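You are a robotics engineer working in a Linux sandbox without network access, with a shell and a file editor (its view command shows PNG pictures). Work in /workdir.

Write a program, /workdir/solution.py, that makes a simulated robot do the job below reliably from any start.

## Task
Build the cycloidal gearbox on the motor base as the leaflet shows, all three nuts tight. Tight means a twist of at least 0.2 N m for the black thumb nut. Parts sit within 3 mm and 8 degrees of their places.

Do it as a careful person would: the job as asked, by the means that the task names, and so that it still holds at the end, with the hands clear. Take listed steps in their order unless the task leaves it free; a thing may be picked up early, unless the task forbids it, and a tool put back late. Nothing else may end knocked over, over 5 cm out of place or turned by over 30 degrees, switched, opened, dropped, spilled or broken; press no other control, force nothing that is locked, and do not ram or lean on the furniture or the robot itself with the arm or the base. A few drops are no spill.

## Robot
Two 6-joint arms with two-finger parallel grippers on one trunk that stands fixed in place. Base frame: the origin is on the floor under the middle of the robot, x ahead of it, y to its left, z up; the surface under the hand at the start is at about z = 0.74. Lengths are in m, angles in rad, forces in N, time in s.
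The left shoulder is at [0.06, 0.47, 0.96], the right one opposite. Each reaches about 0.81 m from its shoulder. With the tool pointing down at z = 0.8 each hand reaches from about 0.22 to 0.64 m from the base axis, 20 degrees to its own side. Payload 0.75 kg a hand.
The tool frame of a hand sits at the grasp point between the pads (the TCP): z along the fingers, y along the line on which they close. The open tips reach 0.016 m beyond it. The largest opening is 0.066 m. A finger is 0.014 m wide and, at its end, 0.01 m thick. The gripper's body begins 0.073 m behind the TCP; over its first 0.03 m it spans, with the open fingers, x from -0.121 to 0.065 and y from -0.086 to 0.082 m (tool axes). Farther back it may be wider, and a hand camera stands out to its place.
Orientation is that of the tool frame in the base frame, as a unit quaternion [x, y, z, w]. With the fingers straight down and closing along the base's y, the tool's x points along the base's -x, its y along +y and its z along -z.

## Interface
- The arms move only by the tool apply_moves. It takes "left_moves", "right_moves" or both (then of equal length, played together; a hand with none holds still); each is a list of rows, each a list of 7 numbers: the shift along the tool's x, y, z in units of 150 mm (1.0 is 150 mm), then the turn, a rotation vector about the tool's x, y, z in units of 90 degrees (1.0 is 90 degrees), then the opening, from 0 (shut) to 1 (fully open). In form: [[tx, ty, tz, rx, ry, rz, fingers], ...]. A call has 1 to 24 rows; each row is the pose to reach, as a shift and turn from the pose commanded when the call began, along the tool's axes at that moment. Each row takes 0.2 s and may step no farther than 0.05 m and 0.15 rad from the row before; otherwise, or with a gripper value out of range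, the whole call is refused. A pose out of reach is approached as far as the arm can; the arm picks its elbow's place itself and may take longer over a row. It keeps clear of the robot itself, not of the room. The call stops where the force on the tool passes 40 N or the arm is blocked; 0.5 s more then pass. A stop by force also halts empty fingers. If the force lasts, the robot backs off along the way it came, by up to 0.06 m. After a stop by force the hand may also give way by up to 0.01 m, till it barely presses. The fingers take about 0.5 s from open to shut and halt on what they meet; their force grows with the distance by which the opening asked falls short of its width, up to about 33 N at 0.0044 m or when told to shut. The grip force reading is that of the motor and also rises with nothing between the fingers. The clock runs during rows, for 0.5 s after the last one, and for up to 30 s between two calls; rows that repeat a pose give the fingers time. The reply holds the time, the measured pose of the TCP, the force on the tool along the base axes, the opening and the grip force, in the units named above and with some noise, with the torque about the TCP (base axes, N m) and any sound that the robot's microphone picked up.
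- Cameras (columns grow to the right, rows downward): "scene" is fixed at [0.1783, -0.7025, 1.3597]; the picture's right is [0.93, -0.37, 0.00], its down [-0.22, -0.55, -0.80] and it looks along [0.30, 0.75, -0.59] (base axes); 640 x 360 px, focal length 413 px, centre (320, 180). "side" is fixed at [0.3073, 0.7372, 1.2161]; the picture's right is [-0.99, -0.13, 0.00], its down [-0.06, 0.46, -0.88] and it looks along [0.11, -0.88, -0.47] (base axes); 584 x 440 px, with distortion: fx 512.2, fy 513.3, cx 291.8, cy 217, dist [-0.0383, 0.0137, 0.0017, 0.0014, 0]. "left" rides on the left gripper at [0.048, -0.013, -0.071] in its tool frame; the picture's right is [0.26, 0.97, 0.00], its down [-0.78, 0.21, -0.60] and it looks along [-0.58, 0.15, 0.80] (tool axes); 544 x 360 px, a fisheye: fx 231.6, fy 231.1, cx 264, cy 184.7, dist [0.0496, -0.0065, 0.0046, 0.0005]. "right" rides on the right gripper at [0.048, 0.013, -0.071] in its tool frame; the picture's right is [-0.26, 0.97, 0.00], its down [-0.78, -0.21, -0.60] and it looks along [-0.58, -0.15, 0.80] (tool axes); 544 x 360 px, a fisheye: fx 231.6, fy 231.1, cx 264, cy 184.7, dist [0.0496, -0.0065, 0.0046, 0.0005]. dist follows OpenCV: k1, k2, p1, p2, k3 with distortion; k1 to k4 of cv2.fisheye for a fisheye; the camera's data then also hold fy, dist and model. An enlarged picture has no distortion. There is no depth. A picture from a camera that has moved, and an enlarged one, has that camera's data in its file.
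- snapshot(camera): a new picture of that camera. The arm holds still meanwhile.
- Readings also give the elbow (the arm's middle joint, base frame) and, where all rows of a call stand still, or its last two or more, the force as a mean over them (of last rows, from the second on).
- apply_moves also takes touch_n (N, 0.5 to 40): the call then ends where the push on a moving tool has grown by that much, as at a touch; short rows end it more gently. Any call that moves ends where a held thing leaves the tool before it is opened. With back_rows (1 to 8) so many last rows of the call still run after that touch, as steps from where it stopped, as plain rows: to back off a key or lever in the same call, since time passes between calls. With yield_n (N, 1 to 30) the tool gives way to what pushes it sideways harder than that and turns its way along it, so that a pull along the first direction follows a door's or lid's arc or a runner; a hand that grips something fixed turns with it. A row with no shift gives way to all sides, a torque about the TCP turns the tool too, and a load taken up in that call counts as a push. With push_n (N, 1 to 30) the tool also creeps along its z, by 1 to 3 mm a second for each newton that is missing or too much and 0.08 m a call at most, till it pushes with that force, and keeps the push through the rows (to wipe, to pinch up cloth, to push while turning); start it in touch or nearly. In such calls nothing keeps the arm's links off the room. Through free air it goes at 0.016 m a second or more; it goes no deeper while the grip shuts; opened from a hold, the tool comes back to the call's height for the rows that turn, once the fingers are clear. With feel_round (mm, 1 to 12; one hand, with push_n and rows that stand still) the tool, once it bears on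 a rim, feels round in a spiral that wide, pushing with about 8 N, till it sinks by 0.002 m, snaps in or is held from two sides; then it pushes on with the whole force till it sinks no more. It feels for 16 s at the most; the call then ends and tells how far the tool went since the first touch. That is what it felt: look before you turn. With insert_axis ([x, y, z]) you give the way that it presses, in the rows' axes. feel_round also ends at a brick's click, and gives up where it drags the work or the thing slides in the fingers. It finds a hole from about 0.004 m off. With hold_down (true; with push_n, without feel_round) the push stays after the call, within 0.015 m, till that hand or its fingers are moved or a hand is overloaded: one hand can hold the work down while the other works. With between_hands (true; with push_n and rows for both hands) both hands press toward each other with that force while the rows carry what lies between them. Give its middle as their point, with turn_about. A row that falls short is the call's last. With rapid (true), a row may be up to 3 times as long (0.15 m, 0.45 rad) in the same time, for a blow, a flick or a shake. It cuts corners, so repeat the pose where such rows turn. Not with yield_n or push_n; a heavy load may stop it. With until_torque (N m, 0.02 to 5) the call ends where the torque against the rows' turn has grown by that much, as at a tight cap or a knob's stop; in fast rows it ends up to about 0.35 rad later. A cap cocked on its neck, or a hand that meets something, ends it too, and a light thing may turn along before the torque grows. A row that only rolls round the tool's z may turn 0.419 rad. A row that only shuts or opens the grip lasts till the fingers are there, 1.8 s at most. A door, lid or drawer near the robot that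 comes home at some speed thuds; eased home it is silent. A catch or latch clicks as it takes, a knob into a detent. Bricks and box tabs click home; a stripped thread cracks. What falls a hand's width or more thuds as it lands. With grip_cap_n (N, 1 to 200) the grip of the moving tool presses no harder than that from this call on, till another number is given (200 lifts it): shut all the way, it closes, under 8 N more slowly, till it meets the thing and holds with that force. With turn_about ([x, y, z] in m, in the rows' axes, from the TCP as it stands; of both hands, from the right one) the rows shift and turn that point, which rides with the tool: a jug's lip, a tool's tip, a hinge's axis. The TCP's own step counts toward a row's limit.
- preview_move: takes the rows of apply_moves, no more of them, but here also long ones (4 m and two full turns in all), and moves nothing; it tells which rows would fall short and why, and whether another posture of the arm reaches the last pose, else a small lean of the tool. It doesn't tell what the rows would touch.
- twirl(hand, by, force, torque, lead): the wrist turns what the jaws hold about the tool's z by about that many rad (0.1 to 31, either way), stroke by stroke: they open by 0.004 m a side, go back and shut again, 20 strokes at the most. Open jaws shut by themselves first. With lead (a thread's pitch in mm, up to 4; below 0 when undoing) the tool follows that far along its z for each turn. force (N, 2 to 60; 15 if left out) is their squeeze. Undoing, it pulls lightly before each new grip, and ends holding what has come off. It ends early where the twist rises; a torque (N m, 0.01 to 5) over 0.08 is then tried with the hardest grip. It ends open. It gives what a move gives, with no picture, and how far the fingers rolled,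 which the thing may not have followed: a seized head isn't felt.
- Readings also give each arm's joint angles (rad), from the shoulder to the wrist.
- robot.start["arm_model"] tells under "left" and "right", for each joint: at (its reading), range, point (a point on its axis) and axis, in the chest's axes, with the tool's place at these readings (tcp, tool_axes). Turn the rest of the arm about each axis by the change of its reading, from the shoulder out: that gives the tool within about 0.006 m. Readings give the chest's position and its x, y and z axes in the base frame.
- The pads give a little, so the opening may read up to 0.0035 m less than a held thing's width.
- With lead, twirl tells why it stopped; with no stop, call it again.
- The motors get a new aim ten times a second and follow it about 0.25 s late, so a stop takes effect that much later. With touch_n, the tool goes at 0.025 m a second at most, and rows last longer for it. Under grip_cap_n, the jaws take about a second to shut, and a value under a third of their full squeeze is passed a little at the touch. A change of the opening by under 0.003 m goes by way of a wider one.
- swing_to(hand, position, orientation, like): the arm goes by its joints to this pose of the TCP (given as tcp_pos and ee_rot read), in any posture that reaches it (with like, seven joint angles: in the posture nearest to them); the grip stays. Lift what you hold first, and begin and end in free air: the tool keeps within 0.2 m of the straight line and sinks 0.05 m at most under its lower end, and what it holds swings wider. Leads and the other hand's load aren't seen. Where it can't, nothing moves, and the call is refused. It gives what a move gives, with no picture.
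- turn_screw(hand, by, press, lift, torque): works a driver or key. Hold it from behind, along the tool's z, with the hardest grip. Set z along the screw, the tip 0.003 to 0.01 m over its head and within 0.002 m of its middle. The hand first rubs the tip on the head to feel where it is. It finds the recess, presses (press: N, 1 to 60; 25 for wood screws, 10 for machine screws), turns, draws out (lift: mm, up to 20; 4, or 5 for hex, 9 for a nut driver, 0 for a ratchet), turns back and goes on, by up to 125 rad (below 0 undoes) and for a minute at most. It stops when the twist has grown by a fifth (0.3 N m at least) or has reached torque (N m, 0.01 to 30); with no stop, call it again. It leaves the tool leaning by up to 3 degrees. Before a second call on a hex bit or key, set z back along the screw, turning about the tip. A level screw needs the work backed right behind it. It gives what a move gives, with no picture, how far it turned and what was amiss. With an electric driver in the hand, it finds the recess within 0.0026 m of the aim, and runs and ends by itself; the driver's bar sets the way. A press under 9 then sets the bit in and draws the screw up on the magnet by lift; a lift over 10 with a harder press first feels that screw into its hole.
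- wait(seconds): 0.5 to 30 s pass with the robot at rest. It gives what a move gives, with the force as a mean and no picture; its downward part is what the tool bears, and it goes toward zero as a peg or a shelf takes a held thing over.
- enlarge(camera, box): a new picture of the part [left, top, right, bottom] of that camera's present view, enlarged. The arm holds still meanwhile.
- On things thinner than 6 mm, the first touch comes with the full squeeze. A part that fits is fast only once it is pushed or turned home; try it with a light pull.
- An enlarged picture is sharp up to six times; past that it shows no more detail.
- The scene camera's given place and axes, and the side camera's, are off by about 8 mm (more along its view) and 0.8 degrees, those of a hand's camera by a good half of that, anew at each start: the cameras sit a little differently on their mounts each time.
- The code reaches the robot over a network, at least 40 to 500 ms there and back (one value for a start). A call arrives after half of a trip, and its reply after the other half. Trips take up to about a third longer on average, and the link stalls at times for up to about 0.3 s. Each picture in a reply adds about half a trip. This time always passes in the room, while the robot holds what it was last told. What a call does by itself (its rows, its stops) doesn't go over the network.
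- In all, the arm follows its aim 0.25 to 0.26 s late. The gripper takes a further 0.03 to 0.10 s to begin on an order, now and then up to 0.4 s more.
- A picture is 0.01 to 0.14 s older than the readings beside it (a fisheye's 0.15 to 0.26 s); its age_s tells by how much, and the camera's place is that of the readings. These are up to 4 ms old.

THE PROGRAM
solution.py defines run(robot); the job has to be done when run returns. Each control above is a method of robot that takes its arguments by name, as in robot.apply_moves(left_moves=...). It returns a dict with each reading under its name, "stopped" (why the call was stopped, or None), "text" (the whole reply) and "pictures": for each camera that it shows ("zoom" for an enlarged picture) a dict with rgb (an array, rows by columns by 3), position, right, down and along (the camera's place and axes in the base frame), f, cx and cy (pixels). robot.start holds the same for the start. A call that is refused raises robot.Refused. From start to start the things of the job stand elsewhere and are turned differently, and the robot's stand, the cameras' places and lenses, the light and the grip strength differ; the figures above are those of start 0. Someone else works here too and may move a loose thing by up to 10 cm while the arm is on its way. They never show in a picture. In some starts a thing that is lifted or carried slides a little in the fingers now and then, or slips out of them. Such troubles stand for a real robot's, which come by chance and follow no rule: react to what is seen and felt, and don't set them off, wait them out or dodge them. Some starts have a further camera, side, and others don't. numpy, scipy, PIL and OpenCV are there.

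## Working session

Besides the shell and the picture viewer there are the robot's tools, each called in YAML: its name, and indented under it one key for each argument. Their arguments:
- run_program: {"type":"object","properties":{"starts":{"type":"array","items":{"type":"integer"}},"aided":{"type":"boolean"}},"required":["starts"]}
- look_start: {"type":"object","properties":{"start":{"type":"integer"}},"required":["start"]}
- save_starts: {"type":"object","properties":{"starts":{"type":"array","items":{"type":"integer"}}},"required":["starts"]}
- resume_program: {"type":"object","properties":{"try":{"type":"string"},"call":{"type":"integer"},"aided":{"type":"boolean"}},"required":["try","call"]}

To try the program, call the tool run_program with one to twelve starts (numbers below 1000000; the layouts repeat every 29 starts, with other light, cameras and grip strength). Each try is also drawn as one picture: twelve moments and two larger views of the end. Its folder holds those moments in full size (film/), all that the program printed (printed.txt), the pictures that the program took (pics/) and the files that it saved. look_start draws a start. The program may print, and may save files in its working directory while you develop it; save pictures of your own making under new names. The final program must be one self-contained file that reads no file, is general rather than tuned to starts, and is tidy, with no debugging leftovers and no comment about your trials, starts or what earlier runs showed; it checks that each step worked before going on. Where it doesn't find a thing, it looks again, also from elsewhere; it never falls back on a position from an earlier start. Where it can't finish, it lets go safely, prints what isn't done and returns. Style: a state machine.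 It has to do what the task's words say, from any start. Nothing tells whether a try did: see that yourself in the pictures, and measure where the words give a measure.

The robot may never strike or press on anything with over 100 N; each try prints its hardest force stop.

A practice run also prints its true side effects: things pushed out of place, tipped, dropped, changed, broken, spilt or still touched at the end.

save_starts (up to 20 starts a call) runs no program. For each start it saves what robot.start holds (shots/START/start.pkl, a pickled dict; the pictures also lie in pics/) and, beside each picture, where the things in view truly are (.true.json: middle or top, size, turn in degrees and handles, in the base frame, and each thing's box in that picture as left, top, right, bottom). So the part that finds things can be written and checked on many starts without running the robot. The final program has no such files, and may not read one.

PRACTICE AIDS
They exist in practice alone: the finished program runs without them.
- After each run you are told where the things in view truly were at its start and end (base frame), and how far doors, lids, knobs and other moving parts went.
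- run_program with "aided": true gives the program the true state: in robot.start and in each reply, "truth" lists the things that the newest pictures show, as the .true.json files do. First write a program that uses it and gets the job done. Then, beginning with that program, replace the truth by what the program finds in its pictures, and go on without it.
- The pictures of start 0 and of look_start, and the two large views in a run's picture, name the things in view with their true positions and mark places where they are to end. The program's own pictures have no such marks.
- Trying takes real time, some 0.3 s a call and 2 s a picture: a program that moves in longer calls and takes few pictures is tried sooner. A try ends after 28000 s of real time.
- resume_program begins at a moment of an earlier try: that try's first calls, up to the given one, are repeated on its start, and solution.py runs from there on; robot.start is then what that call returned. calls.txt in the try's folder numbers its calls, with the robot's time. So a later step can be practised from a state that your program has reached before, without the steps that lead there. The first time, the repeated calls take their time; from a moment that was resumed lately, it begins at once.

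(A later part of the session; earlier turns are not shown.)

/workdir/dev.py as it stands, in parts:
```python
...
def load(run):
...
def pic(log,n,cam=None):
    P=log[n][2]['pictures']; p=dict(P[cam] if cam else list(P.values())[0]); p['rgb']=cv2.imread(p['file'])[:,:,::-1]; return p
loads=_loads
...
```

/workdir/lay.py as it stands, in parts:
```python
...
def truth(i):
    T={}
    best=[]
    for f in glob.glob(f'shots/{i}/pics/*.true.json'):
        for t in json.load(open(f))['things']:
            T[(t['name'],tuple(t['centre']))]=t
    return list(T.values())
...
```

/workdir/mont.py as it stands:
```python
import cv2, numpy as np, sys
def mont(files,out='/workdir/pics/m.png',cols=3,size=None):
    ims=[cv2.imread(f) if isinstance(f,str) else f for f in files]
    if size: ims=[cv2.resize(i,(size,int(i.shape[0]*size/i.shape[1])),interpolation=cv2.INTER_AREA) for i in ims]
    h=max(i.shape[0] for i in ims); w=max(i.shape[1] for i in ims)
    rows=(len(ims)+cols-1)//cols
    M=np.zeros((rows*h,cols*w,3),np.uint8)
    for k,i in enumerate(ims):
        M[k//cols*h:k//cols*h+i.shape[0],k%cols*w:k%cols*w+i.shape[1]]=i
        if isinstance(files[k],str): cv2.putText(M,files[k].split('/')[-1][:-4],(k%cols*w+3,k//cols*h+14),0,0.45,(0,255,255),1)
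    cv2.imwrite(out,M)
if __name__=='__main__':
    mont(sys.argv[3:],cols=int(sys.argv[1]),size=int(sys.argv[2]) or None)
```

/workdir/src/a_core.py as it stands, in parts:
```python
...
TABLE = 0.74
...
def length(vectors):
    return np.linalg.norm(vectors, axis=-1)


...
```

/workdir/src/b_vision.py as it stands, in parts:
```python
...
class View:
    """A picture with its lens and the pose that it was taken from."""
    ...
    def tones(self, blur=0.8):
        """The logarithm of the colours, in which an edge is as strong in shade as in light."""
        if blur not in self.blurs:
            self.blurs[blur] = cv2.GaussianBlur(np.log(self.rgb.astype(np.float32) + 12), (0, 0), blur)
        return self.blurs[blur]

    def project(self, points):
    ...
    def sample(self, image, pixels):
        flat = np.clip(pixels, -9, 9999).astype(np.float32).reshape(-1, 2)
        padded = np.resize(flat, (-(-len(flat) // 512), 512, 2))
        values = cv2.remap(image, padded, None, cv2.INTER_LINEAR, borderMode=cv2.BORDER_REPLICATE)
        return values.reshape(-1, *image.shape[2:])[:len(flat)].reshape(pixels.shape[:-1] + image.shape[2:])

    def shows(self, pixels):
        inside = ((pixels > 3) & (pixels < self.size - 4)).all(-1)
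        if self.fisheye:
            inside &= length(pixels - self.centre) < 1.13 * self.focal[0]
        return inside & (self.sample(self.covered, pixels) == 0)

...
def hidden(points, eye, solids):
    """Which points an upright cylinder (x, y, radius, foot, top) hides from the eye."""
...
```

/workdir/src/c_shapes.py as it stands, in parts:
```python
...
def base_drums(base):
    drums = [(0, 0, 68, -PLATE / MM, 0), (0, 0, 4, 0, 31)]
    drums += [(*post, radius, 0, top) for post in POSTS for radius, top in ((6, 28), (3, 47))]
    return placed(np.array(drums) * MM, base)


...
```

```bash
cd /workdir; cat src/c_shapes.py src/e_find.py src/g_job.py
```

```text
# ---------------------------------------------------------------- the gearbox (mm)

PLATE = 0.064
HOLES = polar(33.0, np.arange(7) * 2 * np.pi / 7 - np.pi / 2)
POSTS = polar(58.0, np.arange(3) * 2 * np.pi / 3)
LOBES = np.arange(6) * np.pi / 3
ECCENTRIC = 2.0
ALWAYS = np.array([1.0, 0.0, -1.0])


def base_shape():
    shape = Shape(2.0).turned([(0, -13.7), (68.2, -13.7), (68.2, -0.6), (67.6, 0), (0, 0)])
    shape.turned([(0, -63.6), (68, -63.6), (68, -63)])
    for hole in HOLES:
        shape.turned([(8, 0), (6.35, 0), (5.15, -1.4), (5.15, -9)], hole)
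    for post in POSTS:
        shape.prism(post + polar(5.9, LOBES), 0, 27.5, upright_edges=True).solid(post, 5.3, 0, 27.5)
        shape.turned([(2.9, 29), (2.9, 45)], post)
    return shape.turned([(4, 1), (4, 15)]).turned([(2.3, 18), (2.3, 29)])


def roller_shape():
    return Shape(0.8).turned([(3.75, 0), (4.97, 1.3), (4.97, 35.7), (3.75, 37), (0, 37)])


def cam_shape():
    """The flat of its bore faces +x, and the bore is shifted that way."""
    shape = Shape(0.6).turned([(8, 0), (8.9, 1), (8.9, 20.9), (7.9, 22), (0, 22)])
    corner = np.arccos(3.4 / 5.25)
    ends = polar(5.25, np.array([-corner, corner])) + [ECCENTRIC, 0]
    shape.turned([(7, 22), (5.25, 22), (0, 21)], (ECCENTRIC, 0), (corner, 2 * np.pi - corner))
    return shape.line([*ends[0], 22], [*ends[1], 22], UP, UP)


def disc_shape():
    """A lobe points along +x."""
    angles = np.arange(144) * np.pi / 72
    shape = Shape().prism(polar(27.4 + 1.96 * np.cos(6 * angles) - 0.24 * np.cos(12 * angles), angles), 0.7, 9.7)
    shape.solid((0, 0), 25, 0, 10).turned([(13, 10), (11.9, 10), (11.9, 21.8), (9.3, 21.8), (9.3, 15)])
    for hole in polar(18.5, LOBES):
        shape.turned([(9, 9.7), (4.95, 9.7), (4.95, 5)], hole)
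    return shape


def flange_shape():
    """A pin stands on +x."""
    shape = Shape().turned([(0, 20.7), (23, 20.7), (23, 24.7), (9.95, 25), (9.95, 54.5), (8.5, 56), (0, 56)])
    for pin in polar(18.5, LOBES):
        shape.turned([(1.5, 0), (2.5, 1), (2.5, 20.5)], pin)
    return shape


def cover_shape():
    """A corner points along +x. The plate is clear, so that its lower edges show all round."""
    outline = []
    for post in POSTS:
        heading = np.arctan2(post[1], post[0])
        outline += [*(post + polar(9.7, heading + np.linspace(-0.95, 0.95, 9))), polar(41.9, heading + np.pi / 3)]
    shape = Shape(1.5).prism(np.array(outline), 0, 6)
    shape.creases[:, 3] = UP
    for post in POSTS:
        shape.turned([(9, 6), (3.6, 6), (3.6, 2)], post).turned([(9, 0), (5.3, 0), (0, 0)], post)
    return shape.turned([(30, 6), (17.8, 6), (17.8, 19.6), (10.8, 20), (10.8, 6)])


def nut_shape():
    return Shape(0.8).turned([(0, 0.4), (7.4, 0.4), (7.4, 6.8), (12.8, 6.8), (12.8, 16.2), (3.3, 16.6), (3.3, 10)])


class Kind:
    """A kind of part. Given in mm: its bulk as (radius, foot, top) drums, and where the fingertips grip it.

    symmetry is how many of its turns look alike, 0 for a round part."""

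    def __init__(self, name, shape, drums, grip_radius, grip_height, symmetry):
        self.name, self.shape, self.symmetry = name, shape, symmetry
        self.drums = np.array([(0, 0, *drum) for drum in drums]) * MM
        self.radius, self.height = self.drums[:, 2].max(), self.drums[:, 4].max()
        self.grip_width, self.grip_height = 2 * grip_radius * MM, grip_height * MM
        self.size = max(self.radius, self.height / 2)

    def hulls(self):
        """Points round each drum."""
        angles = np.arange(16) * np.pi / 8
        return [np.concatenate([np.c_[polar(radius, angles), np.full(16, z)] for z in (foot, top)])
                for _, _, radius, foot, top in self.drums]

    def middle(self, pose):
        return pose(UP * self.height / 2)

    def turns(self, angle):
        """All turns that have the same effect as this one."""
        count = self.symmetry or 36
        return angle + np.arange(count) * 2 * np.pi / count

    def spins(self, step):
        """Turns about its axis that show it in every way."""
        return [Pose(R=rot_z(angle)) for angle in np.arange(0, 2 * np.pi / (self.symmetry or 1000), step)]


BASE = base_shape()
CAM = Kind("cam", cam_shape(), [(9, 0, 22)], 9, 11, 1)
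ROLLER = Kind("roller", roller_shape(), [(5, 0, 37)], 5, 24, 0)
DISC = Kind("disc", disc_shape(), [(29.3, 0, 10), (12, 10, 22)], 12, 13.5, 6)
FLANGE = Kind("flange", flange_shape(), [(23, 0, 25), (10, 25, 56)], 10, 41, 6)
COVER = Kind("cover", cover_shape(), [(68, 0, 6), (18, 6, 20)], 18, 10, 3)
NUT = Kind("nut", nut_shape(), [(13, 0, 16.5)], 13, 8, 0)


class Thing:
    """A part that is not built in yet."""

    def __init__(self, kind, pose):
        self.kind, self.pose = kind, pose


class Seat:
    """Where a part belongs on the base. entry is the height in mm at which it first meets something."""

    def __init__(self, kind, place, height, entry, yaw=0.0):
        self.kind, self.entry = kind, entry * MM
        self.pose = Pose(np.r_[place, height] * MM, rot_z(yaw))


NUT_LOOSE, NUT_HOME, PITCH = 40, 34, 1.0


def leaflet_steps():
    """The seats in the leaflet's order. Within a step the order is free."""
    return [[Seat(CAM, (0, -ECCENTRIC), 0, 31, np.pi / 2)],
            [Seat(ROLLER, hole, -10, 0) for hole in HOLES],
            [Seat(DISC, (0, -ECCENTRIC), 0, 27)],
            [Seat(FLANGE, (0, 0), 2, 22)],
            [Seat(COVER, (0, 0), 28, 58)],
            [Seat(NUT, post, NUT_LOOSE, 47) for post in POSTS]]


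def standing(place, yaw):
    """The pose of a base that stands on the table."""
    return Pose([place[0], place[1], TABLE + PLATE], rot_z(yaw))


def base_drums(base):
    drums = [(0, 0, 68, -PLATE / MM, 0), (0, 0, 4, 0, 31)]
    drums += [(*post, radius, 0, top) for post in POSTS for radius, top in ((6, 28), (3, 47))]
    return placed(np.array(drums) * MM, base)


# ---------------------------------------------------------------- the gripper (mm, tool axes)

TIP = np.array([2.0, 0.0, 16.0])
SPAN = 0.066


def finger_section(depth, width, side):
    """The corners of a finger's cross-section, so far behind its tip."""
    back, front = -2.5 - 0.334 * depth, 7.6 + 0.204 * depth
    inner, outer = width / MM / 2 + 0.09 * depth, width / MM / 2 + 1.7 + 0.428 * depth
    return np.array([[x, side * y, TIP[2] - depth] for x in (back, front) for y in (inner, outer)])


def fingers_shape(width):
    shape = Shape(1.0)
    for side in (1, -1):
        tip, root = finger_section(0, width, side), finger_section(30, width, side)
        for a, b in ((tip[0], tip[2]), (tip[0], root[0]), (tip[3], root[3])):
            shape.line(a, b, ALWAYS, ALWAYS)
    return shape


def finger_hulls(width):
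    """Convex pieces, in m, that together hold both fingers."""
    for side in (1, -1):
        yield np.r_[finger_section(0, width, side), finger_section(50, width, side)] * MM
        inner, outer = side * (width / MM / 2 + 4), side * (width / MM / 2 + 26)
        yield np.array([[x, y, z] for x, z in ((-20, -32), (19, -32), (30, -42), (30, -62), (-30, -62))
                        for y in (inner, outer)]) * MM


# ---------------------------------------------------------------- finding things

def find_ring(view):
    """Looks all over a view for the base's ring of seven dark holes."""
    step = 0.002
    plane = np.stack(np.meshgrid(np.arange(0.15, 0.8, step), np.arange(-0.45, 0.45, step), TABLE + PLATE,
                                 indexing="ij"), -1)[:, :, 0]
    pixels = view.project(plane)
    top = view.sample(view.tones(), pixels).mean(-1)
    dark = np.clip(cv2.GaussianBlur(top, (0, 0), 4) - cv2.GaussianBlur(top, (0, 0), 1.3), -0.1, 0.15) * view.shows(pixels)
    dark -= cv2.GaussianBlur(dark, (0, 0), 4)
    rings = []
    for size in (0.92, 0.96, 1.0, 1.04, 1.08):
        for yaw in np.arange(-4, 5) * 2 * np.pi / 63:
            holes = np.round(HOLES @ rot_z(yaw)[:2, :2].T * size * MM / step).astype(int)
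            darkness = np.array([np.roll(dark, -hole, (0, 1)) for hole in holes])
            darkness = darkness.mean(0) - 0.7 * darkness.std(0)
            middle = plane.reshape(-1, 3)[darkness.argmax()]
            rings.append((darkness.max(), Pose(view.pose.p + (middle - view.pose.p) / size, rot_z(yaw))))
    return max(rings, key=lambda found: found[0])[1]


def fit_base(view, ring):
    """The ring of holes is the same after a seventh of a turn: the posts tell which turn is right."""
    fits = [Fit(BASE, [view], ring @ Pose(R=rot_z(k * 2 * np.pi / 7)), [0.01] * 3 + [0.06] * 3, (2.5, 2, 1.5, 1, 0.7, 0.4))
            for k in range(7)]
    return max(fits, key=lambda fit: fit.score)


def find_fingers(arm):
    """Fits the fingertips in their own hand's camera."""
    view = arm.photograph(arm.tool(UP * 0.012), arm.width / 2 + 0.014)
    view.pose = arm.mount()
    view.covered[:] = 0
    shape = fingers_shape(arm.width)
    shifts = np.concatenate([grid(0.014, 0.001) + [0, 0, z] for z in np.arange(-0.018, 0.019, 0.0015)])
    guess = scan(shape, [view], [Pose()], shifts, 0.001)[0]
    return view, Fit(shape, [view], guess, [0.005] * 3 + [0.01] * 3, (1, 0.6, 0.3, 0.2))


# ---------------------------------------------------------------- the job

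# Camera places for the left arm, mirrored for the right: to find the base, and from the base to learn the arm's errors.
FIRST_EYES = np.array([[0.2, 0.05, 1.1], [0.26, 0.16, 1.12], [0.24, -0.06, 1.08]])
ROUND_EYES = np.array([[-0.21, 0.19, 0.27], [-0.03, 0.3, 0.27], [0.11, 0.2, 0.26], [-0.13, -0.03, 0.2], [-0.06, 0.13, 0.17]])
# From the middle of the station, with the hand's heading and tilt: to look over the table.
TABLE_EYES = [([-0.11, 0.1, 0.28], 0.0, -0.12), ([0.03, 0.13, 0.28], 0.3, -0.05),
              ([0.08, 0.33, 0.28], -1.4, 0.0), ([-0.04, 0.33, 0.28], -1.7, 0.0)]
SURE = 0.6


class Job:
    """The state machine. Each state is a method that returns the next one."""

    def __init__(self, robot):
        self.robot = robot
        self.arms = [Arm(robot, name) for name in ("right", "left")]
        self.base = self.station = None

    def use(self, arm):
        """Only one arm is over the table at a time."""
        for other in self.arms:
            if other is not arm:
                other.park()
        self.arm = arm

    def learn(self, view, fit, landmark):
        if fit.score > SURE and fit.count > (200 if landmark == "base" else 60):
            self.arm.note(view, fit, landmark)
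            if landmark == "base":
                self.base = calibrate(self.arms, self.base or fit.pose)
            else:
                calibrate([self.arm], self.base or Pose())

    def calibrate_arm(self, arm):
        """Finds the base and sights it from all round. Returns the wide views taken on the way."""
        mirror, views = np.array([1, arm.side, 1]), []
        for eye in FIRST_EYES:
            arm.travel(arm.gaze(eye * mirror, self.base.p if self.base else [0.45, -0.03, 0.8], 0.15), 1.0)
            if not arm.sighted("fingers"):
                self.learn(*find_fingers(arm), "fingers")
            views.append(arm.photograph())
            ring = find_ring(views[-1])
            view = arm.photograph(ring.p, 0.075)
            self.learn(view, fit_base(view, ring), "base")
            if arm.sighted("base"):
                break
        else:
            raise Trouble("the motor base is not found")
        for eye in ROUND_EYES:
            arm.travel(arm.gaze(self.base.p + eye * mirror, self.base.p))
            if arm.sighted("fingers") < 2:
                self.learn(*find_fingers(arm), "fingers")
            views.append(arm.photograph())
            view = arm.photograph(self.base.p, 0.085)
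            guess = scan(BASE, [view], [self.base], grid(0.04, 0.003), 0.003)[0]
            guess = Fit(BASE, [view], guess, [0.01] * 3 + [0.05] * 3, (3, 2.5, 2, 1.5, 1, 0.7)).pose
            self.learn(view, Fit(BASE, [view], guess, [0.005] * 3 + [0.03] * 3, (0.7, 0.4, 0.25)), "base")
        if arm.sighted("base") < 4 or not arm.sighted("fingers"):
            raise Trouble("the %s camera does not see well enough" % arm.name)
        return views

    def overlook(self, arm, shift):
        views = []
        arm.opening = 1.0
        for eye, heading, tilt in TABLE_EYES:
            arm.travel(arm.eye_at(self.station + (eye + shift) * [1, arm.side, 1], leaning(heading * arm.side, tilt)))
            views.append(arm.photograph())
        return views
```

```bash
cd /workdir; cat src/d_arm.py
```

```text
# ---------------------------------------------------------------- one arm

class Trouble(Exception):
    """A step did not go as it should."""


class Arm:
    """One arm: its readings, a model of their errors, and moves that allow for joint friction."""

    LOW = np.array([-3.0, -1.75, 0.48, -2.9, 0.1, -2.98])
    HIGH = np.array([3.0, 1.2, 2.9, 2.9, 2.15, 2.98])
    # The root's shift and turn, joint offsets, sag under gravity, the camera's shift and turn.
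    ERROR_SPREAD = np.r_[[0.003] * 3, 0.004, 0.004, 0.03, 0.02, 0.02, [0.05] * 3,
                         0.001, 0.002, 0.005, 0.005, [0.006] * 3, [0.008] * 3]
    # How far the command leads a joint whose angle grows or shrinks, and the part that grows with its load.
    LEAD = np.array([[2, -1, 0, 3, 2, 3], [-2, -14, 0, -3, -5, -3]]) / 1000
    LEAD_BY_LOAD = np.array([[0, -0.5, 0, 0, 0, 0], [0, -3.5, -3.0, 0, 0, 0]]) / 1000
    CRUISE = 0.94

    def __init__(self, robot, name):
        self.robot, self.name, self.side = robot, name, SIDES[name]
        self.signs = np.array([-self.side, 1, 1, -self.side, 1, -self.side])
        self.shoulder = np.add(robot.start["chest position"], robot.start["arm_model"][name]["point"][1])
        self.lens = robot.start["pictures"][name]
        self.errors = np.zeros(len(self.ERROR_SPREAD))
        self.sightings = []
        self.opening = 1.0
        self.parked = False
        self.read(robot.start)
        self.aim = self.q.copy()

    # Readings and their errors.

    def read(self, reply):
        """Takes the joint angles from a reply, refined by the more exact reading of the tool's pose."""
        q = np.array(reply[self.name + "_joint angles"])[[0, 1, 3, 4, 5, 6]] * self.signs
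        tool = Pose(reply[self.name + "_tcp_pos"], Rotation.from_quat(reply[self.name + "_ee_rot"]).as_matrix())
        weights = np.repeat([6.0, 0.75], 3)
        slopes = jacobian(self.shoulder, q) * weights[:, None]
        gap = tool.minus(chain(self.shoulder, q)[0]) * weights
        self.q = q + np.linalg.solve(slopes.T @ slopes + np.eye(6), slopes.T @ gap)
        self.width = reply[self.name + "_width"]
        self.twist = reply[self.name + "_ft_torque"][2]
        if reply.get("stopped"):
            raise Trouble(reply["stopped"])

    def offsets(self, q, errors):
        return np.r_[0, errors[6:11]] + np.r_[0, errors[11:15], 0] * gravity_torques(q)

    def root(self, errors):
        return Pose(self.shoulder).nudged(errors[:6])

    def tool_at(self, q, errors=None):
        errors = self.errors if errors is None else errors
        return self.root(errors) @ chain(np.zeros(3), q + self.offsets(q, errors))[0]

    def mount(self, errors=None):
        return camera_mount(self.side).nudged((self.errors if errors is None else errors)[15:])

    @property
    def tool(self):
        return self.tool_at(self.q)

    def joints_for(self, tool):
        """The readings at which the tool truly has this pose, or None where the arm cannot take it."""
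        q = solve_joints(np.zeros(3), self.root(self.errors).inverse() @ tool)
        if q is None:
            return None
        q = wrap(q - self.offsets(q, self.errors))
        return q if (q > self.LOW).all() and (q < self.HIGH).all() else None

    def strain(self, tool):
        """How awkward a pose is: without end near a joint's limit or a stretched elbow."""
        q = self.joints_for(tool)
        if q is None or (q < self.LOW + 0.18).any() or (q > self.HIGH - 0.15).any():
            return np.inf
        return 3 * max(0, 0.95 - q[2]) ** 2 + 4 * max(0, 0.6 - q[4]) ** 2 + 0.3 * q[3] ** 2 + 0.03 * q[5] ** 2

    def heading(self, point):
        return np.arctan2(*(point - self.shoulder)[1::-1])

    def within_reach(self, tool):
        """The joints for this pose, drawn toward the shoulder as far as need be."""
        inward = -np.r_[polar(1, self.heading(tool.p)), 0]
        for distance in np.arange(0, 0.4, 0.003):
            q = self.joints_for(tool.shifted(inward * distance))
            if q is not None:
                return q
        raise Trouble("the %s arm cannot take a pose" % self.name)

    def note(self, view, fit, landmark):
        """Keeps a sighting of the base, or of the fingers, for the calibration."""
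        axes = np.kron(np.eye(2), view.pose.R)
        floor = np.diag(np.repeat([2e-4, 1e-3], 3) ** 2)
        spread = np.linalg.inv(axes.T @ fit.information @ axes + np.eye(6)) + floor
        weights = np.linalg.cholesky(np.linalg.inv(spread)).T
        self.sightings.append((view.q, landmark, view.pose.inverse() @ fit.pose, weights))

    def sighted(self, landmark):
        return sum(sighting[1] == landmark for sighting in self.sightings)

    def misfits(self, errors, base):
        """How far each sighting is from what these errors imply, in its own spreads."""
        camera = self.mount(errors).inverse()
        rows = [errors / self.ERROR_SPREAD]
        for q, landmark, seen, weights in self.sightings:
            thing = self.tool_at(q, errors).inverse() @ base if landmark == "base" else Pose()
            rows.append(weights @ (camera @ thing).minus(seen))
        return np.concatenate(rows)

    # Pictures.

    def photograph(self, centre=None, radius=0.0):
        """The camera's whole view, or an enlargement of a ball."""
        reply = (self.robot.snapshot(camera=self.name) if centre is None
                 else self.robot.enlarge(camera=self.name, box=self.frame(centre, radius)))
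        picture, = reply["pictures"].values()
        view = View(picture, Pose())
        view.q, view.width = self.q, self.width
        view.turn = turn_of((chain(self.shoulder, self.q)[0] @ camera_mount(self.side)).R.T @ picture_pose(picture).R)
        return self.register(view)

    def register(self, view):
        """Gives a view the pose that the error model now implies, and masks the fingers in it."""
        tool = self.tool_at(view.q)
        view.pose = tool @ self.mount() @ Pose(R=turn(view.turn if length(view.turn) > 0.01 else np.zeros(3)))
        view.covered[:] = 0
        for hull in finger_hulls(view.width):
            view.cover(tool(hull))
        return view

    def frame(self, centre, radius):
        lens = View(self.lens, self.tool @ self.mount())
        pixels = np.clip(lens.project(centre + radius * np.r_[np.eye(3), -np.eye(3)]), 0, lens.size)
        low, high = pixels.min(0), pixels.max(0)
        half = min(max((high - low).max() / 2 + 3, 35), 150)
        middle = np.clip((low + high) / 2, half, lens.size - half)
        return [int(v) for v in np.r_[middle - half, middle + half]]

    def gaze(self, eye, target, lower=0.0):
        """The tool pose that has the camera at eye and the target just over the gap between the fingertips."""
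        ray, gap = np.subtract(target, eye), UP * 0.03 - self.mount().p
        tilt = np.arctan2(length(ray[:2]), -ray[2]) - np.arctan2(-gap[0], gap[2]) + lower
        level = leaning(0, tilt) @ gap
        return self.eye_at(eye, leaning(np.arctan2(ray[1], ray[0]) - np.arctan2(level[1], max(level[0], 0.04)), tilt))

    def eye_at(self, eye, axes):
        return Pose(eye - axes @ self.mount().p, axes)

    # Commands.

    def play(self, steps, openings, **options):
        """Sends poses, given from the commanded one, as the rows of one call."""
        rows = [[*(step[:3] / 0.15), *(step[3:] / (np.pi / 2)), opening] for step, opening in zip(steps, openings)]
        self.parked, self.opening = False, openings[-1]
        self.read(self.robot.apply_moves(**{self.name + "_moves": np.array(rows).tolist()}, **options))

    def send(self, aims):
        """Plays joint commands, with rows in between where a step would be too long."""
        aims = np.concatenate([self.divide(last, aim) for last, aim in zip([self.aim, *aims], aims)])
        for batch in np.array_split(aims, -(-len(aims) // 22)):
            start = chain(self.shoulder, self.aim)[0].inverse()
            steps = [(start @ chain(self.shoulder, aim)[0]).minus(Pose()) for aim in batch]
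            self.play(steps, [self.opening] * len(steps))
            self.aim = batch[-1]

    def divide(self, start, end):
        """The fewest even steps between two joint commands of which none is too long for a row."""
        for count in itertools.count(1):
            aims = np.linspace(start, end, count + 1)
            tools = [chain(self.shoulder, aim)[0] for aim in aims]
            steps = np.array([after.minus(before) for before, after in zip(tools, tools[1:])])
            if length(steps[:, :3]).max() < 0.047 and length(steps[:, 3:]).max() < 0.143:
                return aims[1:]

    def swing(self, tool):
        """Goes through free air by the joints. This also makes the command known."""
        q = self.within_reach(tool)
        read = chain(self.shoulder, q)[0]
        self.read(self.robot.swing_to(hand=self.name, position=read.p.tolist(),
                                      orientation=Rotation.from_matrix(read.R).as_quat().tolist(),
                                      like=np.insert(q * self.signs, 2, 0.0).tolist()))
        self.aim = q

    def set_width(self, width, force=200):
        self.play([np.zeros(6)], [min(width / SPAN, 1.0)], grip_cap_n=force)

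    def roll(self, angle):
        """Turns the last joint alone."""
        count = int(abs(angle) / 0.41) + 1
        self.play([np.r_[0, 0, 0, 0, 0, angle * (k + 1) / count] for k in range(count)], [self.opening] * count)
        self.aim = self.aim + np.eye(6)[5] * angle

    # Moves.

    def follow(self, path):
        """Moves through joint readings, each command leading its joint by the friction."""
        path = np.array([self.q, *path])
        ways, anchor, aims = np.full(6, -1), self.q, []
        for k, q in enumerate(path):
            toward = path[max(k, 1)]
            moving = abs(toward - anchor) > 4e-4
            ways, anchor = np.where(moving, toward < anchor, ways), np.where(moving, toward, anchor)
            leads = self.LEAD + self.LEAD_BY_LOAD * gravity_torques(q)
            aims.append(q + np.where(ways < 0, self.aim - self.q, leads[ways, range(6)]))
        self.send(aims + aims[-1:])

    def line(self, start, goal, speed):
        """Joint readings along the straight way between two tool poses, at so many m/s."""
        way = goal.minus(start)
        count = int(max(length(way[:3]), length(way[3:]) * 0.15) / (0.2 * speed)) + 1
        return [self.within_reach(start.nudged(way * (k + 1) / count)) for k in range(count)]

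    def go(self, *legs):
        """Moves straight through (pose, speed) legs and returns by how much the last pose was missed."""
        path, start = [], self.tool
        for goal, speed in legs:
            path, start = path + self.line(start, goal, speed), goal
        self.follow(path)
        return self.tool.minus(start)

    def lift(self, height):
        self.go((self.tool.shifted(UP * height), 0.06))

    def travel(self, goal, height=CRUISE):
        """Goes up to a height, across by the joints, and down to a tool pose."""
        def raised(pose):
            return pose.shifted(UP * max(0.0, height - pose.p[2]))

        for _ in range(2):
            path = self.line(self.tool, raised(self.tool), 0.12)
            end = self.within_reach(raised(goal))
            count = int(max(abs(end - path[-1]) / [0.07, 0.07, 0.08, 0.12, 0.12, 0.13])) + 2
            path += [self.within_reach(raised(self.tool_at(q))) for q in np.linspace(path[-1], end, count)[1:]]
            path += self.line(self.tool_at(path[-1]), goal, 0.1)
            self.follow(path)
            miss = self.tool.minus(self.tool_at(path[-1]))
            if length(miss[:3]) < 0.009 and length(miss[3:]) < 0.05:
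                return
            self.withdraw()
        raise Trouble("the %s arm does not arrive" % self.name)

    def withdraw(self):
        """Rises straight up without relying on the command, which is unknown after a stop, and resets it."""
        count = max(1, int((self.CRUISE + 0.02 - self.tool.p[2]) / 0.015))
        self.play([np.r_[UP @ self.tool.R * 0.015 * (k + 1), 0, 0, 0] for k in range(count)], [self.opening] * count)
        self.swing(self.tool.shifted(UP * 0.02))

    def rest_pose(self):
        return Pose([0.26, 0.42 * self.side, 1.06], leaning(-0.2 * self.side, 0))

    def park(self):
        if not self.parked:
            self.travel(self.rest_pose(), 1.0)
            self.parked = True


def calibrate(arms, base):
    """Fits the arms' error models and the base's pose to all sightings. Returns that pose."""
    def misfits(x):
        return np.concatenate([arm.misfits(errors, standing(x[:2], x[2]))
                               for arm, errors in zip(arms, np.split(x[3:], len(arms)))])

    x = np.concatenate([base.p[:2], [base.yaw]] + [arm.errors for arm in arms])
    x = least_squares(misfits, x, x_scale=0.01, max_nfev=15).x
    for arm, errors in zip(arms, np.split(x[3:], len(arms))):
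        arm.errors = errors
    return standing(x[:2], x[2])
```

```bash
cd /workdir; cat src/f_plan.py devlog.py build.sh y1.py dev.py lay.py k1.py
```

```text
# ---------------------------------------------------------------- room for the hand

def box_corners(xs, ys, zs):
    return np.array([[x, y, z] for x in xs for y in ys for z in zs]) * MM


BODY = [box_corners((-35, 65), (-86, 86), (-73, -200)), box_corners((-121, 0), (-45, 45), (-73, -200))]


class Room:
    """What stands on the table, as points, to tell how much room a pose leaves the hand."""

    def __init__(self, base, drums):
        self.base = base
        points = []
        for x, y, radius, foot, top in drums:
            for r in np.arange(radius, 0, -0.012):
                count = int(2 * np.pi * r / 0.007) + 4
                ring = [x, y] + polar(r, np.arange(count) * 2 * np.pi / count)
                points += [np.c_[ring, np.full(count, z)] for z in np.arange(top, foot, -0.008)[:4 if r == radius else 1]]
        self.points = np.concatenate(points)

    def gaps(self, tools, width):
        """For each tool pose, the gap to things on the table and the gap to the station's bounds."""
        pieces = [*finger_hulls(width), *BODY]
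        planes = [np.unique(ConvexHull(piece).equations.round(6), axis=0) for piece in pieces]
        firsts = np.cumsum([0] + [len(faces) for faces in planes[:-1]])
        planes, corners = np.concatenate(planes), np.concatenate(pieces)
        gaps = []
        for tool in tools:
            near = self.points[length(self.points - tool.p) < 0.2]
            heights = tool.inverse()(near) @ planes[:, :3].T + planes[:, 3]
            things = np.maximum.reduceat(heights, firsts, 1).min() if len(near) else 1.0
            ahead, aside, up = (tool(corners) - [*self.base.p[:2], TABLE]).T
            leaflet = (0.22 - ahead) * 0.87 + up * 0.5
            neighbours = np.maximum(0.35 - abs(aside), up - 0.22)
            gaps.append((min(things, up.min()), min(leaflet.min(), neighbours.min())))
        return np.array(gaps).reshape(-1, 2).T


# ---------------------------------------------------------------- choosing grips

HEADINGS = np.arange(36) * np.pi / 18
TILTS = np.array([-0.2, -0.1, 0, 0.1, 0.2, 0.3, 0.4, 0.5, 0.6, 0.7])


def gripping(kind, place, heading, tilt):
    """The tool's pose when it grips a part that stands at a place."""
    axes = leaning(heading, tilt)
    return Pose(place + UP * (kind.grip_height + 0.003 * abs(tilt)) - axes @ TIP * MM, axes)


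def stance_costs(arm, room, kind, place, width):
    """The cost of holding a part at a place, for each tilt and heading."""
    costs = np.full((len(TILTS), len(HEADINGS)), np.inf)
    for row, tilt in enumerate(TILTS):
        tools, columns = [], []
        for column, heading in enumerate(HEADINGS):
            tool = gripping(kind, place, heading, tilt)
            q = arm.joints_for(tool.shifted(UP * 0.03))
            if q is not None and (q > arm.LOW + 0.1).all() and (q < arm.HIGH - 0.1).all():
                tools.append(tool)
                columns.append(column)
                costs[row, column] = (2 * tilt ** 2 + 2 * max(0, -tilt) + 3 * max(0, 0.95 - q[2]) ** 2
                                      + 0.3 * q[3] ** 2 + 0.03 * q[5] ** 2)
        things, bounds = room.gaps(tools, width)
        costs[row, columns] += np.exp(np.minimum(2 - things / 0.002, 9)) + np.exp(np.minimum(-1 - bounds / 0.015, 9))
    return costs


def best_carry(pick_costs, place_costs, turns):
    """The cheapest way to carry a part, turning it by one of these angles: cost, heading, tilt and turn."""
    totals = np.array([pick_costs + np.roll(place_costs, -round(angle / HEADINGS[1]), 1) for angle in turns])
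    which, row, column = np.unravel_index(totals.argmin(), totals.shape)
    return totals.min(), HEADINGS[column], TILTS[row], turns[which]

# ---- development only
import pickle as _pickle, time as _time, traceback as _tb, os as _os
np.set_printoptions(suppress=True,precision=4,linewidth=200)
class Logged:
    def __init__(s,robot):
        s.r=robot; s.start=robot.start; s.Refused=robot.Refused; s.log=[('start',{},s.strip(robot.start),0)]; s.notes=[]; s.t0=_time.time(); s.truth={}; s.see(robot.start)
    def see(s,r):
        t=r.get('truth') or []
        if isinstance(t,dict): t=t.get('things',[])
        s.last_truth=t or getattr(s,'last_truth',[])
        for x in t: s.truth[(x['name'],tuple(np.round(x['centre'][:2],2)))]=x
    def strip(s,r):
        r=dict(r)
        if r.get('pictures'): r['pictures']={k:{a:b for a,b in p.items() if a!='rgb'} for k,p in r['pictures'].items()}
        return r
    def __getattr__(s,name):
        if name.startswith('__'): raise AttributeError(name)
        def f(**k):
            try: r=getattr(s.r,name)(**k)
            except s.Refused as e:
                s.log.append((name,k,{'refused':str(e)},_time.time()-s.t0)); raise
            s.see(r); s.log.append((name,k,s.strip(r),_time.time()-s.t0)); return r
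        return f
    def n(s): return len(s.log)-1
    def keep(s,**k): s.notes.append(dict(n=s.n(),**k))
    def save(s): open('log.pkl','wb').write(_dumps((s.log,s.notes)))
    def checkpoint(s,job,name=None): open('ck_%s.pkl'%(name or s.n()),'wb').write(_dumps(job)); s.save()
class _P(_pickle.Pickler):
    def persistent_id(s,o):
        if isinstance(o,Logged): return ('robot',)
        if isinstance(o,Kind): return ('g',o.name.upper())
        if isinstance(o,type) and globals().get(o.__name__) is o and o.__module__==Pose.__module__: return ('g',o.__name__)
def _dumps(x):
    import io; b=io.BytesIO(); _P(b,2).dump(x); return b.getvalue()
def _loads(path,robot=None,G=None):
    class U(_pickle.Unpickler):
        def persistent_load(s,i): return robot if i[0]=='robot' else (G or globals())[i[1]]
    return U(open(path,'rb')).load()
def run(robot):
    global LOGGED
    LOGGED=r=Logged(robot)
    try: main(r)
    except Exception: print(_tb.format_exc()[-1500:])
    finally: r.save(); print('calls',r.n(),'real %.0f s'%(_time.time()-r.t0))
_photo=Arm.photograph
def _photograph(s,*a,**k):
    v=_photo(s,*a,**k); v.call=s.robot.n(); return v
Arm.photograph=_photograph
_learn=Job.learn
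def _l(s,v,f,l):
    b=s.base; _learn(s,v,f,l); print(l[0]+'%.2f/%d'%(f.score,f.count),('%.0f'%(length((f.pose.p-b.p))*1e3) if b and l=='base' else ''),end='; ')
Job.learn=_l
#!/bin/bash
cd /workdir; cat src/[a-h]_*.py devlog.py $1 > solution.py; python3 -m py_compile solution.py
def main(r):
    j=Job(r); V=[]
    for a in j.arms: a.swing(a.rest_pose()); a.parked=True
    for a in j.arms:
        j.use(a); vs=j.calibrate_arm(a); j.station=j.base.p
        V+=[(a,v) for v in vs+j.overlook(a,np.zeros(3))]
    for a,v in V: a.register(v)
    j.views=[(v.call,v.pose,cv2.imencode('.png',v.covered)[1]) for a,v in V]
    print(j.base.p,np.degrees(j.base.yaw),[(a.sighted('base'),a.sighted('fingers')) for a in j.arms]); r.checkpoint(j)
import pickle,glob,os,sys,time
for f in sorted(glob.glob('/workdir/src/[a-h]_*.py')): exec(compile(open(f).read(),f,'exec'))
exec(open('/workdir/devlog.py').read())
from mont import mont
np.set_printoptions(suppress=True,precision=4,linewidth=200)
def draw(view,items,k=1,g=0.7,solids=()):
    im=(255*(view.rgb[:,:,::-1]/255.)**g).astype(np.uint8); im=cv2.resize(im,None,fx=k,fy=k,interpolation=cv2.INTER_CUBIC)
    for n,(shape,pose) in enumerate(items):
        for u in outline_in(view,shape,pose,solids)[1]: cv2.circle(im,tuple(np.round(((u+.5)*k-.5)*16).astype(int).tolist()),14,[(0,0,255),(0,255,255),(255,255,0),(255,0,255)][n%4],-1,cv2.LINE_AA,4)
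    return im
def crop(im,view,p,r,k=1,size=500):
    u=(view.project(p)+.5)*k; R=r*view.scale(p)*k
    return cv2.warpAffine(im,np.array([[size/2/R,0,size/2-u[0]*size/2/R],[0,size/2/R,size/2-u[1]*size/2/R]]),(size,size),flags=cv2.INTER_LINEAR)
def load(run):
    d=glob.glob(f'/workdir/runs/{run:03d}_*')[0] if isinstance(run,int) else run
    log,notes=_loads(d+'/log.pkl'); fs=sorted(glob.glob(d+'/pics/*.png'),key=lambda f:int(os.path.basename(f).split('_')[0])); 
    first=[f for f in fs if os.path.basename(f).startswith('000_')]; rest=fs[len(fs)-sum(len(l[2].get('pictures') or {}) for l in log[1:]):]; i=0
    for n,(name,k,r,t) in enumerate(log):
        for cam,p in (r.get('pictures') or {}).items():
            if n==0: p['file']=d+f'/pics/000_{cam}.png'
            else: p['file']=rest[i]; i+=1
    return log,notes
def pic(log,n,cam=None):
    P=log[n][2]['pictures']; p=dict(P[cam] if cam else list(P.values())[0]); p['rgb']=cv2.imread(p['file'])[:,:,::-1]; return p
loads=_loads

def noted(run,tags=None):
    log,notes=load(run); out=[]
    for n in notes:
        if 'view' in n and (tags is None or n['tag'] in tags):
            k=n['n']
            while not log[k][2].get('pictures'): k-=1
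            v=View(pic(log,k),n['view'][0]); v.q,v.width,v.turn=n['view'][1:4]; v.note=n; v.call=k
            if len(n['view'])>4: v.covered=cv2.imdecode(n['view'][4],0)
            out.append(v)
    return out
def shot(v,size=400,items=None,r=None,k=2):
    items=items or [(getattr(s,'shape',s),p) for s,p in v.note['items']]
    kind,p=v.note['items'][-1]; h=getattr(kind,'height',0); r=r or max(getattr(kind,'radius',.068),h/2)*1.25
    im=crop(draw(v,items,k),v,p(UP*h/2),r,k,size); cv2.putText(im,'%d %s'%(v.call,v.note['tag']),(2,12),0,.45,(0,255,255)); return im
if 'Job' not in globals():
    class Job: pass
import pickle,json,glob,sys
import numpy as np, cv2
from PIL import Image
def truth(i):
    T={}
    best=[]
    for f in glob.glob(f'shots/{i}/pics/*.true.json'):
        for t in json.load(open(f))['things']:
            T[(t['name'],tuple(t['centre']))]=t
    return list(T.values())
if __name__=='__main__':
  for i in range(20):
    T=truth(i)
    print(i,len(T))
    for t in sorted(T,key=lambda t:t['name']):
        print('   ',t['name'],t['centre'],t['size'],t['yaw'],t['tilt'],t['foot_top_z'])
from dev import *
from lay import truth
def survey(run):
    log,notes=load(run); ck=sorted(glob.glob(run+'/ck_*.pkl'))[-1]; j=loads(ck); j.base=calibrate(j.arms,j.base); A={a.name:a for a in j.arms}; V=[]
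    for n in notes:
        if n['tag']=='wide':
            v=View(pic(log,n['n']),Pose()); v.q,v.width,v.turn=n['q'],n['w'],np.zeros(3); V.append(A[n['h']].register(v))
    return j,V
if __name__=='__main__':
    ims=[]
    for s in (0,1,3):
        j,V=survey('runs/010_start%d'%s); b=j.base.p
        xs=b[0]+np.arange(-.24,.26,.001); ys=b[1]+np.arange(-.4,.4,.001)
        P=np.stack(np.meshgrid(xs,ys,TABLE+0.004,indexing='ij'),-1)[:,:,0]
        sol=np.array(base_drums(j.base)[:1]); T=[];M=[]
        for v in V:
            u=v.project(P); m=v.shows(u)&~hidden(P.reshape(-1,3),v.pose.p,sol).reshape(P.shape[:2])&(length(P-v.pose.p)<0.5)
            t=v.sample(v.tones(),u); T.append(np.where(m[...,None],t,np.nan)); M.append(m)
        med=np.nan_to_num(np.nanmedian(np.array(T),0)); n=np.sum(M,0)
        im=np.clip(np.exp(med)-12,0,255).astype(np.uint8)[:,:,::-1].copy()
        ims+=[im,cv2.applyColorMap((n*25).clip(0,255).astype(np.uint8),cv2.COLORMAP_JET)]
    mont(ims,'/tmp/a.png',2)
    print(sorted({round(t['centre'][2],3) for i in range(20) for t in truth(i) if t['name']=='steel roller'}))
```

```bash
cd /workdir; cat x3.py; python3 -c "
from lay import truth
for t in sorted(truth(2),key=lambda t:t['name']): print(t['name'],t['centre'],t['size'],t['yaw'],t['tilt'])
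"; ls runs | tail -15
```

```text
class Job:
    def drums(s,but=None):
        d=base_drums(s.base)
        for t in s.loose:
            if t is not but: d+=t.drums()
        for t in s.built: d+=Thing(t.kind,s.base@t.pose).drums()
        return d+s.other
    def solids(s):
        return [(x,y,r-0.0003,f+0.0002,t-0.0002) for k in s.built for x,y,r,f,t in [(*(s.base@k.pose)(c[:2].tolist()+[0])[:2],c[2],c[3]+(s.base@k.pose).p[2],c[4]+(s.base@k.pose).p[2]) for c in k.kind.shape.solids]]
    def plan(s,thing,target,stay=None):
        kind=thing.kind; best=None
        room=Room(s.base,s.drums(thing))
        turns=HEADINGS if not kind.symmetry else target.yaw-thing.pose.yaw+np.arange(kind.symmetry)*2*np.pi/kind.symmetry
        for arm in s.arms:
            a=stance_costs(arm,room,kind,thing.pose.p,kind.grip_width+0.012); b=stance_costs(arm,room,kind,target.p,kind.grip_width+0.005)
            if stay and stay[1] is arm: a[TILTS==stay[3],HEADINGS==stay[2]]-=0.2
            c,h,t,tu=best_carry(a,b,turns)
            if best is None or c<best[0]: best=(c,arm,h,t,tu)
        print('plan',kind.name,best[1].name,np.round([best[0],*best[2:]],2))
        return best
    def look(s,arm,thing,reach):
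        kind=thing.kind
        v=arm.photograph(ball(thing.pose.p+UP*kind.height/2,max(kind.radius,kind.height/2)+reach))
        g=scan(kind.shape,[v],[thing.pose],grid(reach,0.001),0.001)[0]
        if kind.symmetry:
            g=Fit(kind.shape,[v],g,[.003,.003,.002,.01,.01,.001],(1,.6)).pose
            g=scan(kind.shape,[v],[g@Pose(R=rot_z(a)) for a in np.arange(0,2*np.pi/kind.symmetry,0.07)],grid(0.001,0.0005),0.0004)[0]
        f=Fit(kind.shape,[v],g,[.003,.003,.002,.01,.01,.1 if kind.symmetry else .001],(1,.6,.3,.15))
        print(' look %.2f'%f.score,f.count,(f.pose.minus(thing.pose)*1e3).round(1)); s.r.keep(tag='look',view=s.bare(v),items=[(kind,f.pose)])
        thing.pose=Pose(f.pose.p,rot_z(f.pose.yaw)); return f
    def bare(s,v): return (v.pose,v.q,v.width,v.turn,cv2.imencode(".png",v.covered)[1])
    def pick(s,thing,target):
        kind=thing.kind; plan=None
        for k in range(3):
            new=s.plan(thing,target,plan)
            if plan and new[1:4]==plan[1:4]: plan=new; break
            plan=new; _,arm,h,t,tu=plan
            for o in s.arms:
                if o is not arm and o.tool.p[2]<1.03: o.travel(park(o),0.95)
            arm.opening=min(1,(kind.grip_width+0.012)/SPAN)
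            arm.travel(gripping(kind,thing.pose.p,h,t).shifted(UP*(kind.height-kind.grip_height+0.025)),0.92)
            s.look(arm,thing,0.015)
        _,arm,h,t,tu=plan
        goal=gripping(kind,thing.pose.p,h,t)
        arm.follow(arm.line(goal.shifted(UP*(kind.height-kind.grip_height+0.01)),0.04)+arm.line(goal,0.04,goal.shifted(UP*(kind.height-kind.grip_height+0.01))),settle=2)
        print(' down miss',(arm.tool.minus(goal)*1e3).round(1))
        arm.set_width(0)
        s.held=arm.tool.inverse()@thing.pose
        arm.follow(arm.line(arm.tool.shifted(UP*0.04),0.05),settle=2)
        s.loose.remove(thing); s.arm=arm; s.kind=kind
        s.in_hand(arm,arm.photograph(ball((arm.tool@s.held)(UP*kind.height/2),max(kind.radius,kind.height/2)+0.006)))
        return Pose(target.p,rot_z(thing.pose.yaw+tu))
    def in_hand(s,arm,v,verbose=True):
        kind=s.kind; g=arm.tool@s.held
        f=Fit(kind.shape,[v],g,[.002,.002,.002,.05,.05,.05 if kind.symmetry else .001],(1.5,1,.6,.3,.15))
        new=arm.tool.inverse()@f.pose
        if verbose: print(' in hand %.2f'%f.score,f.count,(new.minus(s.held)*1e3).round(1),'w %.4f'%arm.width); s.r.keep(tag='hand',view=s.bare(v),items=[(kind,f.pose)])
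        s.held=new; return f
    def sight(s,arm):
        kind=s.kind; part=arm.tool@s.held
        v=arm.photograph(ball(s.base.p,0.06)); s.in_hand(arm,v,False)
        for hull in kind.hulls() if kind is not COVER else kind.hulls()[1:]: v.cover((arm.tool@s.held)(hull))
        f=Fit(BASE,[v],s.base,[.004,.004,.004,.015,.015,.015],(2,1.5,1,.6,.3,.2),s.solids())
        s.r.keep(tag='basefit',view=s.bare(v),items=[(BASE,f.pose)])
        return f.pose
    def place(s,seat,want,entry,stops):
        arm,kind=s.arm,s.kind
        yaw=want.yaw-s.base.yaw
        def goal(base,z): return base@Pose([*seat.p[:2],z],rot_z(yaw))@s.held.inverse()
        arm.travel(goal(s.base,entry+0.012),0.95)
        base=s.sight(arm)
        arm.follow(arm.line(goal(base,entry+0.003),0.02),settle=2)
        base=s.sight(arm)
        print(' true miss',((base.inverse()@arm.tool@s.held).minus(Pose([*seat.p[:2],entry+0.003],rot_z(yaw)))*1e3).round(1))
        z=entry+0.003
        for z1 in stops:
            arm.follow(arm.line(goal(base,z1),0.015,goal(base,z)),settle=2); z=z1
            m=arm.tool.minus(goal(base,z))
            print('  z %.1f'%(z*1e3),(m*1e3).round(1),arm.reply[arm.name+'_contact_force'],arm.reply['stopped'])
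            if m[2]>0.006: print('  BLOCKED'); break
        b=s.sight(arm); rel=b.inverse()@arm.tool@s.held; print(' seated',(rel.minus(Pose(seat.p,rot_z(yaw)))*1e3).round(1))
        arm.set_width(kind.grip_width+0.005)
        arm.follow(arm.line(arm.tool.shifted(UP*0.05),0.05),settle=2)
        v=arm.photograph(ball(s.base.p,0.06)); s.built.append(Thing(kind,Pose(rel.p,rot_z(rel.yaw))))
        b=Fit(BASE,[v],b,[.004,.004,.004,.015,.015,.015],(2,1.5,1,.6,.3,.2),s.solids()).pose
        f=Fit(kind.shape,[v],b@s.built[-1].pose,[.002,.002,.003,.03,.03,.05 if kind.symmetry else .001],(1.5,1,.6,.3,.2),[(*b.p[:2],0.068,0.74,b.p[2])])
        print(' after %.2f'%f.score,((b.inverse()@f.pose).minus(Pose(seat.p,rot_z(yaw)))*1e3).round(1),(b.minus(s.base)*1e3).round(1)); s.r.keep(tag='after',view=s.bare(v),items=[(BASE,b),(kind,f.pose)])
    def tour(s,tag,target=None,radius=0.07,dist=0.17):
        for arm in s.arms:
            for o in s.arms:
                if o is not arm and o.tool.p[2]<1.03: o.travel(park(o),0.95)
            arm.opening=1.0
            t=s.base.p+UP*0.015 if target is None else target
            if length((t-arm.shoulder)[:2])>0.66: continue
            for spin,el in ((-1.2,0.5),(0,0.9),(1.2,0.5)):
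                h=arm.heading(t)+spin; arm.travel(gaze(arm,t+dist*np.r_[-np.sin(el)*polar(1,h),np.cos(el)],t),0.92)
                v=arm.photograph(ball(t,radius)); s.r.keep(tag=tag,view=s.bare(v),items=[(BASE,s.base)],built=list(s.built),h=arm.name)
def gaze(arm, eye, target, lower=0.0):
    ray=np.subtract(target,eye); gap=np.array([0,0,0.03])-arm.mount().p
    tilt=np.arctan2(length(ray[:2]),-ray[2])-np.arctan2(-gap[0],gap[2])+lower
    level=leaning(0,tilt)@gap
    axes=leaning(np.arctan2(ray[1],ray[0])-np.arctan2(level[1],max(level[0],0.04)),tilt)
    return Pose(eye-axes@arm.mount().p,axes)
def park(arm):
    return Pose([0.26,0.42*arm.side,1.06],leaning(-0.2*arm.side,0))
KN={'steel roller':ROLLER,'brass cam':CAM,'green lobed disc':DISC,'purple output flange':FLANGE,'clear cover':COVER,'black thumb nut':NUT}
def begin(r,path):
    j=_loads(path,r); j.r=r
    if not hasattr(j,'loose'):
        j.loose=[Thing(KN[t['name']],Pose([*t['centre'][:2],TABLE],rot_z(np.radians(t['yaw']+180)))) for t in j.truth if t['name'] in KN]; j.built=[]
        j.other=[(t['centre'][0],t['centre'][1]+d,0.042,TABLE,TABLE+0.018) for t in j.truth if t['name']=='roller holder' for d in (-.04,0,.04)]
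    return j
black thumb nut [0.396, -0.162, 0.748] [0.026, 0.026, 0.017] 53.0 0
black thumb nut [0.624, -0.054, 0.748] [0.026, 0.026, 0.017] 171.0 0
black thumb nut [0.293, 0.032, 0.748] [0.026, 0.026, 0.017] -11.0 0
brass cam [0.29, -0.073, 0.751] [0.018, 0.018, 0.022] 2.0 0
clear cover [0.574, -0.16, 0.75] [0.12, 0.11, 0.02] 18.0 0
green lobed disc [0.442, 0.277, 0.751] [0.054, 0.059, 0.022] -116.0 0
motor base [0.455, 0.03, 0.795] [0.136, 0.136, 0.111] -90.0 0
purple output flange [0.638, 0.107, 0.768] [0.046, 0.046, 0.056] -82.0 0
roller holder [0.34, 0.22, 0.749] [0.14, 0.072, 0.018] -90.0 0
steel roller [0.563, 0.045, 0.758] [0.01, 0.01, 0.037] -54.0 0
steel roller [0.445, 0.192, 0.758] [0.01, 0.01, 0.037] 160.0 0
steel roller [0.354, -0.099, 0.758] [0.01, 0.01, 0.037] -62.0 0
steel roller [0.442, -0.214, 0.758] [0.01, 0.01, 0.037] -56.0 0
steel roller [0.518, 0.142, 0.758] [0.01, 0.01, 0.037] -152.0 0
steel roller [0.404, 0.184, 0.758] [0.01, 0.01, 0.037] -136.0 0
steel roller [0.455, 0.123, 0.758] [0.01, 0.01, 0.037] 133.0 0
024_start0
025_start0
026_start0
027_start0
028_start0
029_start0
030_start0
031_start10
031_start2
031_start4
031_start5
031_start6
031_start7
031_start8
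031_start9
```

View /workdir/start0/pics/000_scene.png

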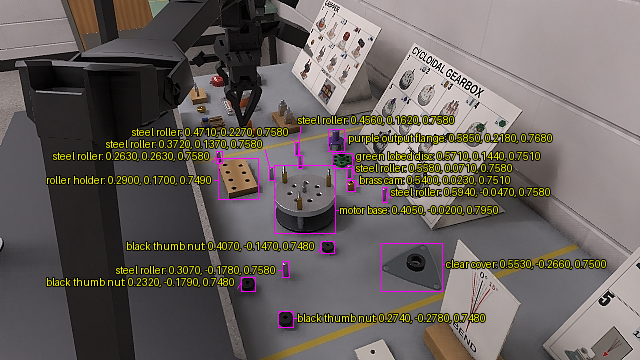

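```bash
cd /workdir; cat > m1.py <<'EOF'
from dev import *
from lay import truth
STARTS=[2,4,5,6,7,8,9,10]
def survey(s,run=31):
    d='/workdir/runs/%03d_start%d'%(run,s)
    log,notes=load(d); j=loads(sorted(glob.glob(d+'/ck_*.pkl'))[-1]); V=[]
    for call,pose,cov in j.views:
        v=View(pic(log,call),pose); v.covered=cv2.imdecode(cov,0); v.call=call; V.append(v)
    return j,V
if __name__=='__main__':
    ims=[]
    for s in STARTS:
        j,V=survey(s); b=j.base.p
        xs=b[0]+np.arange(-.24,.27,.0015); ys=b[1]+np.arange(-.4,.42,.0015)
        P=np.stack(np.meshgrid(xs,ys,TABLE+0.006,indexing='ij'),-1)[:,:,0]
        sol=np.array(base_drums(j.base)[:1]); T=[];M=[]
        for v in V:
            u=v.project(P); m=v.shows(u)&~hidden(P.reshape(-1,3),v.pose.p,sol).reshape(P.shape[:2])&(length(P-v.pose.p)<0.55)
            t=v.sample(v.tones(),u); t=t-np.median(t[m],0); T.append(np.where(m[...,None],t,np.nan)); M.append(m)
        med=np.nan_to_num(np.nanmedian(np.array(T),0)); n=np.sum(M,0)
        im=np.clip(np.exp(med)*130,0,255).astype(np.uint8)[:,:,::-1].copy()
        ims+=[im]
    mont(ims,'/tmp/a.png',3)
EOF
python3 m1.py 2>&1 | grep -v Warn
```

```text
  med=np.nan_to_num(np.nanmedian(np.array(T),0)); n=np.sum(M,0)
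```

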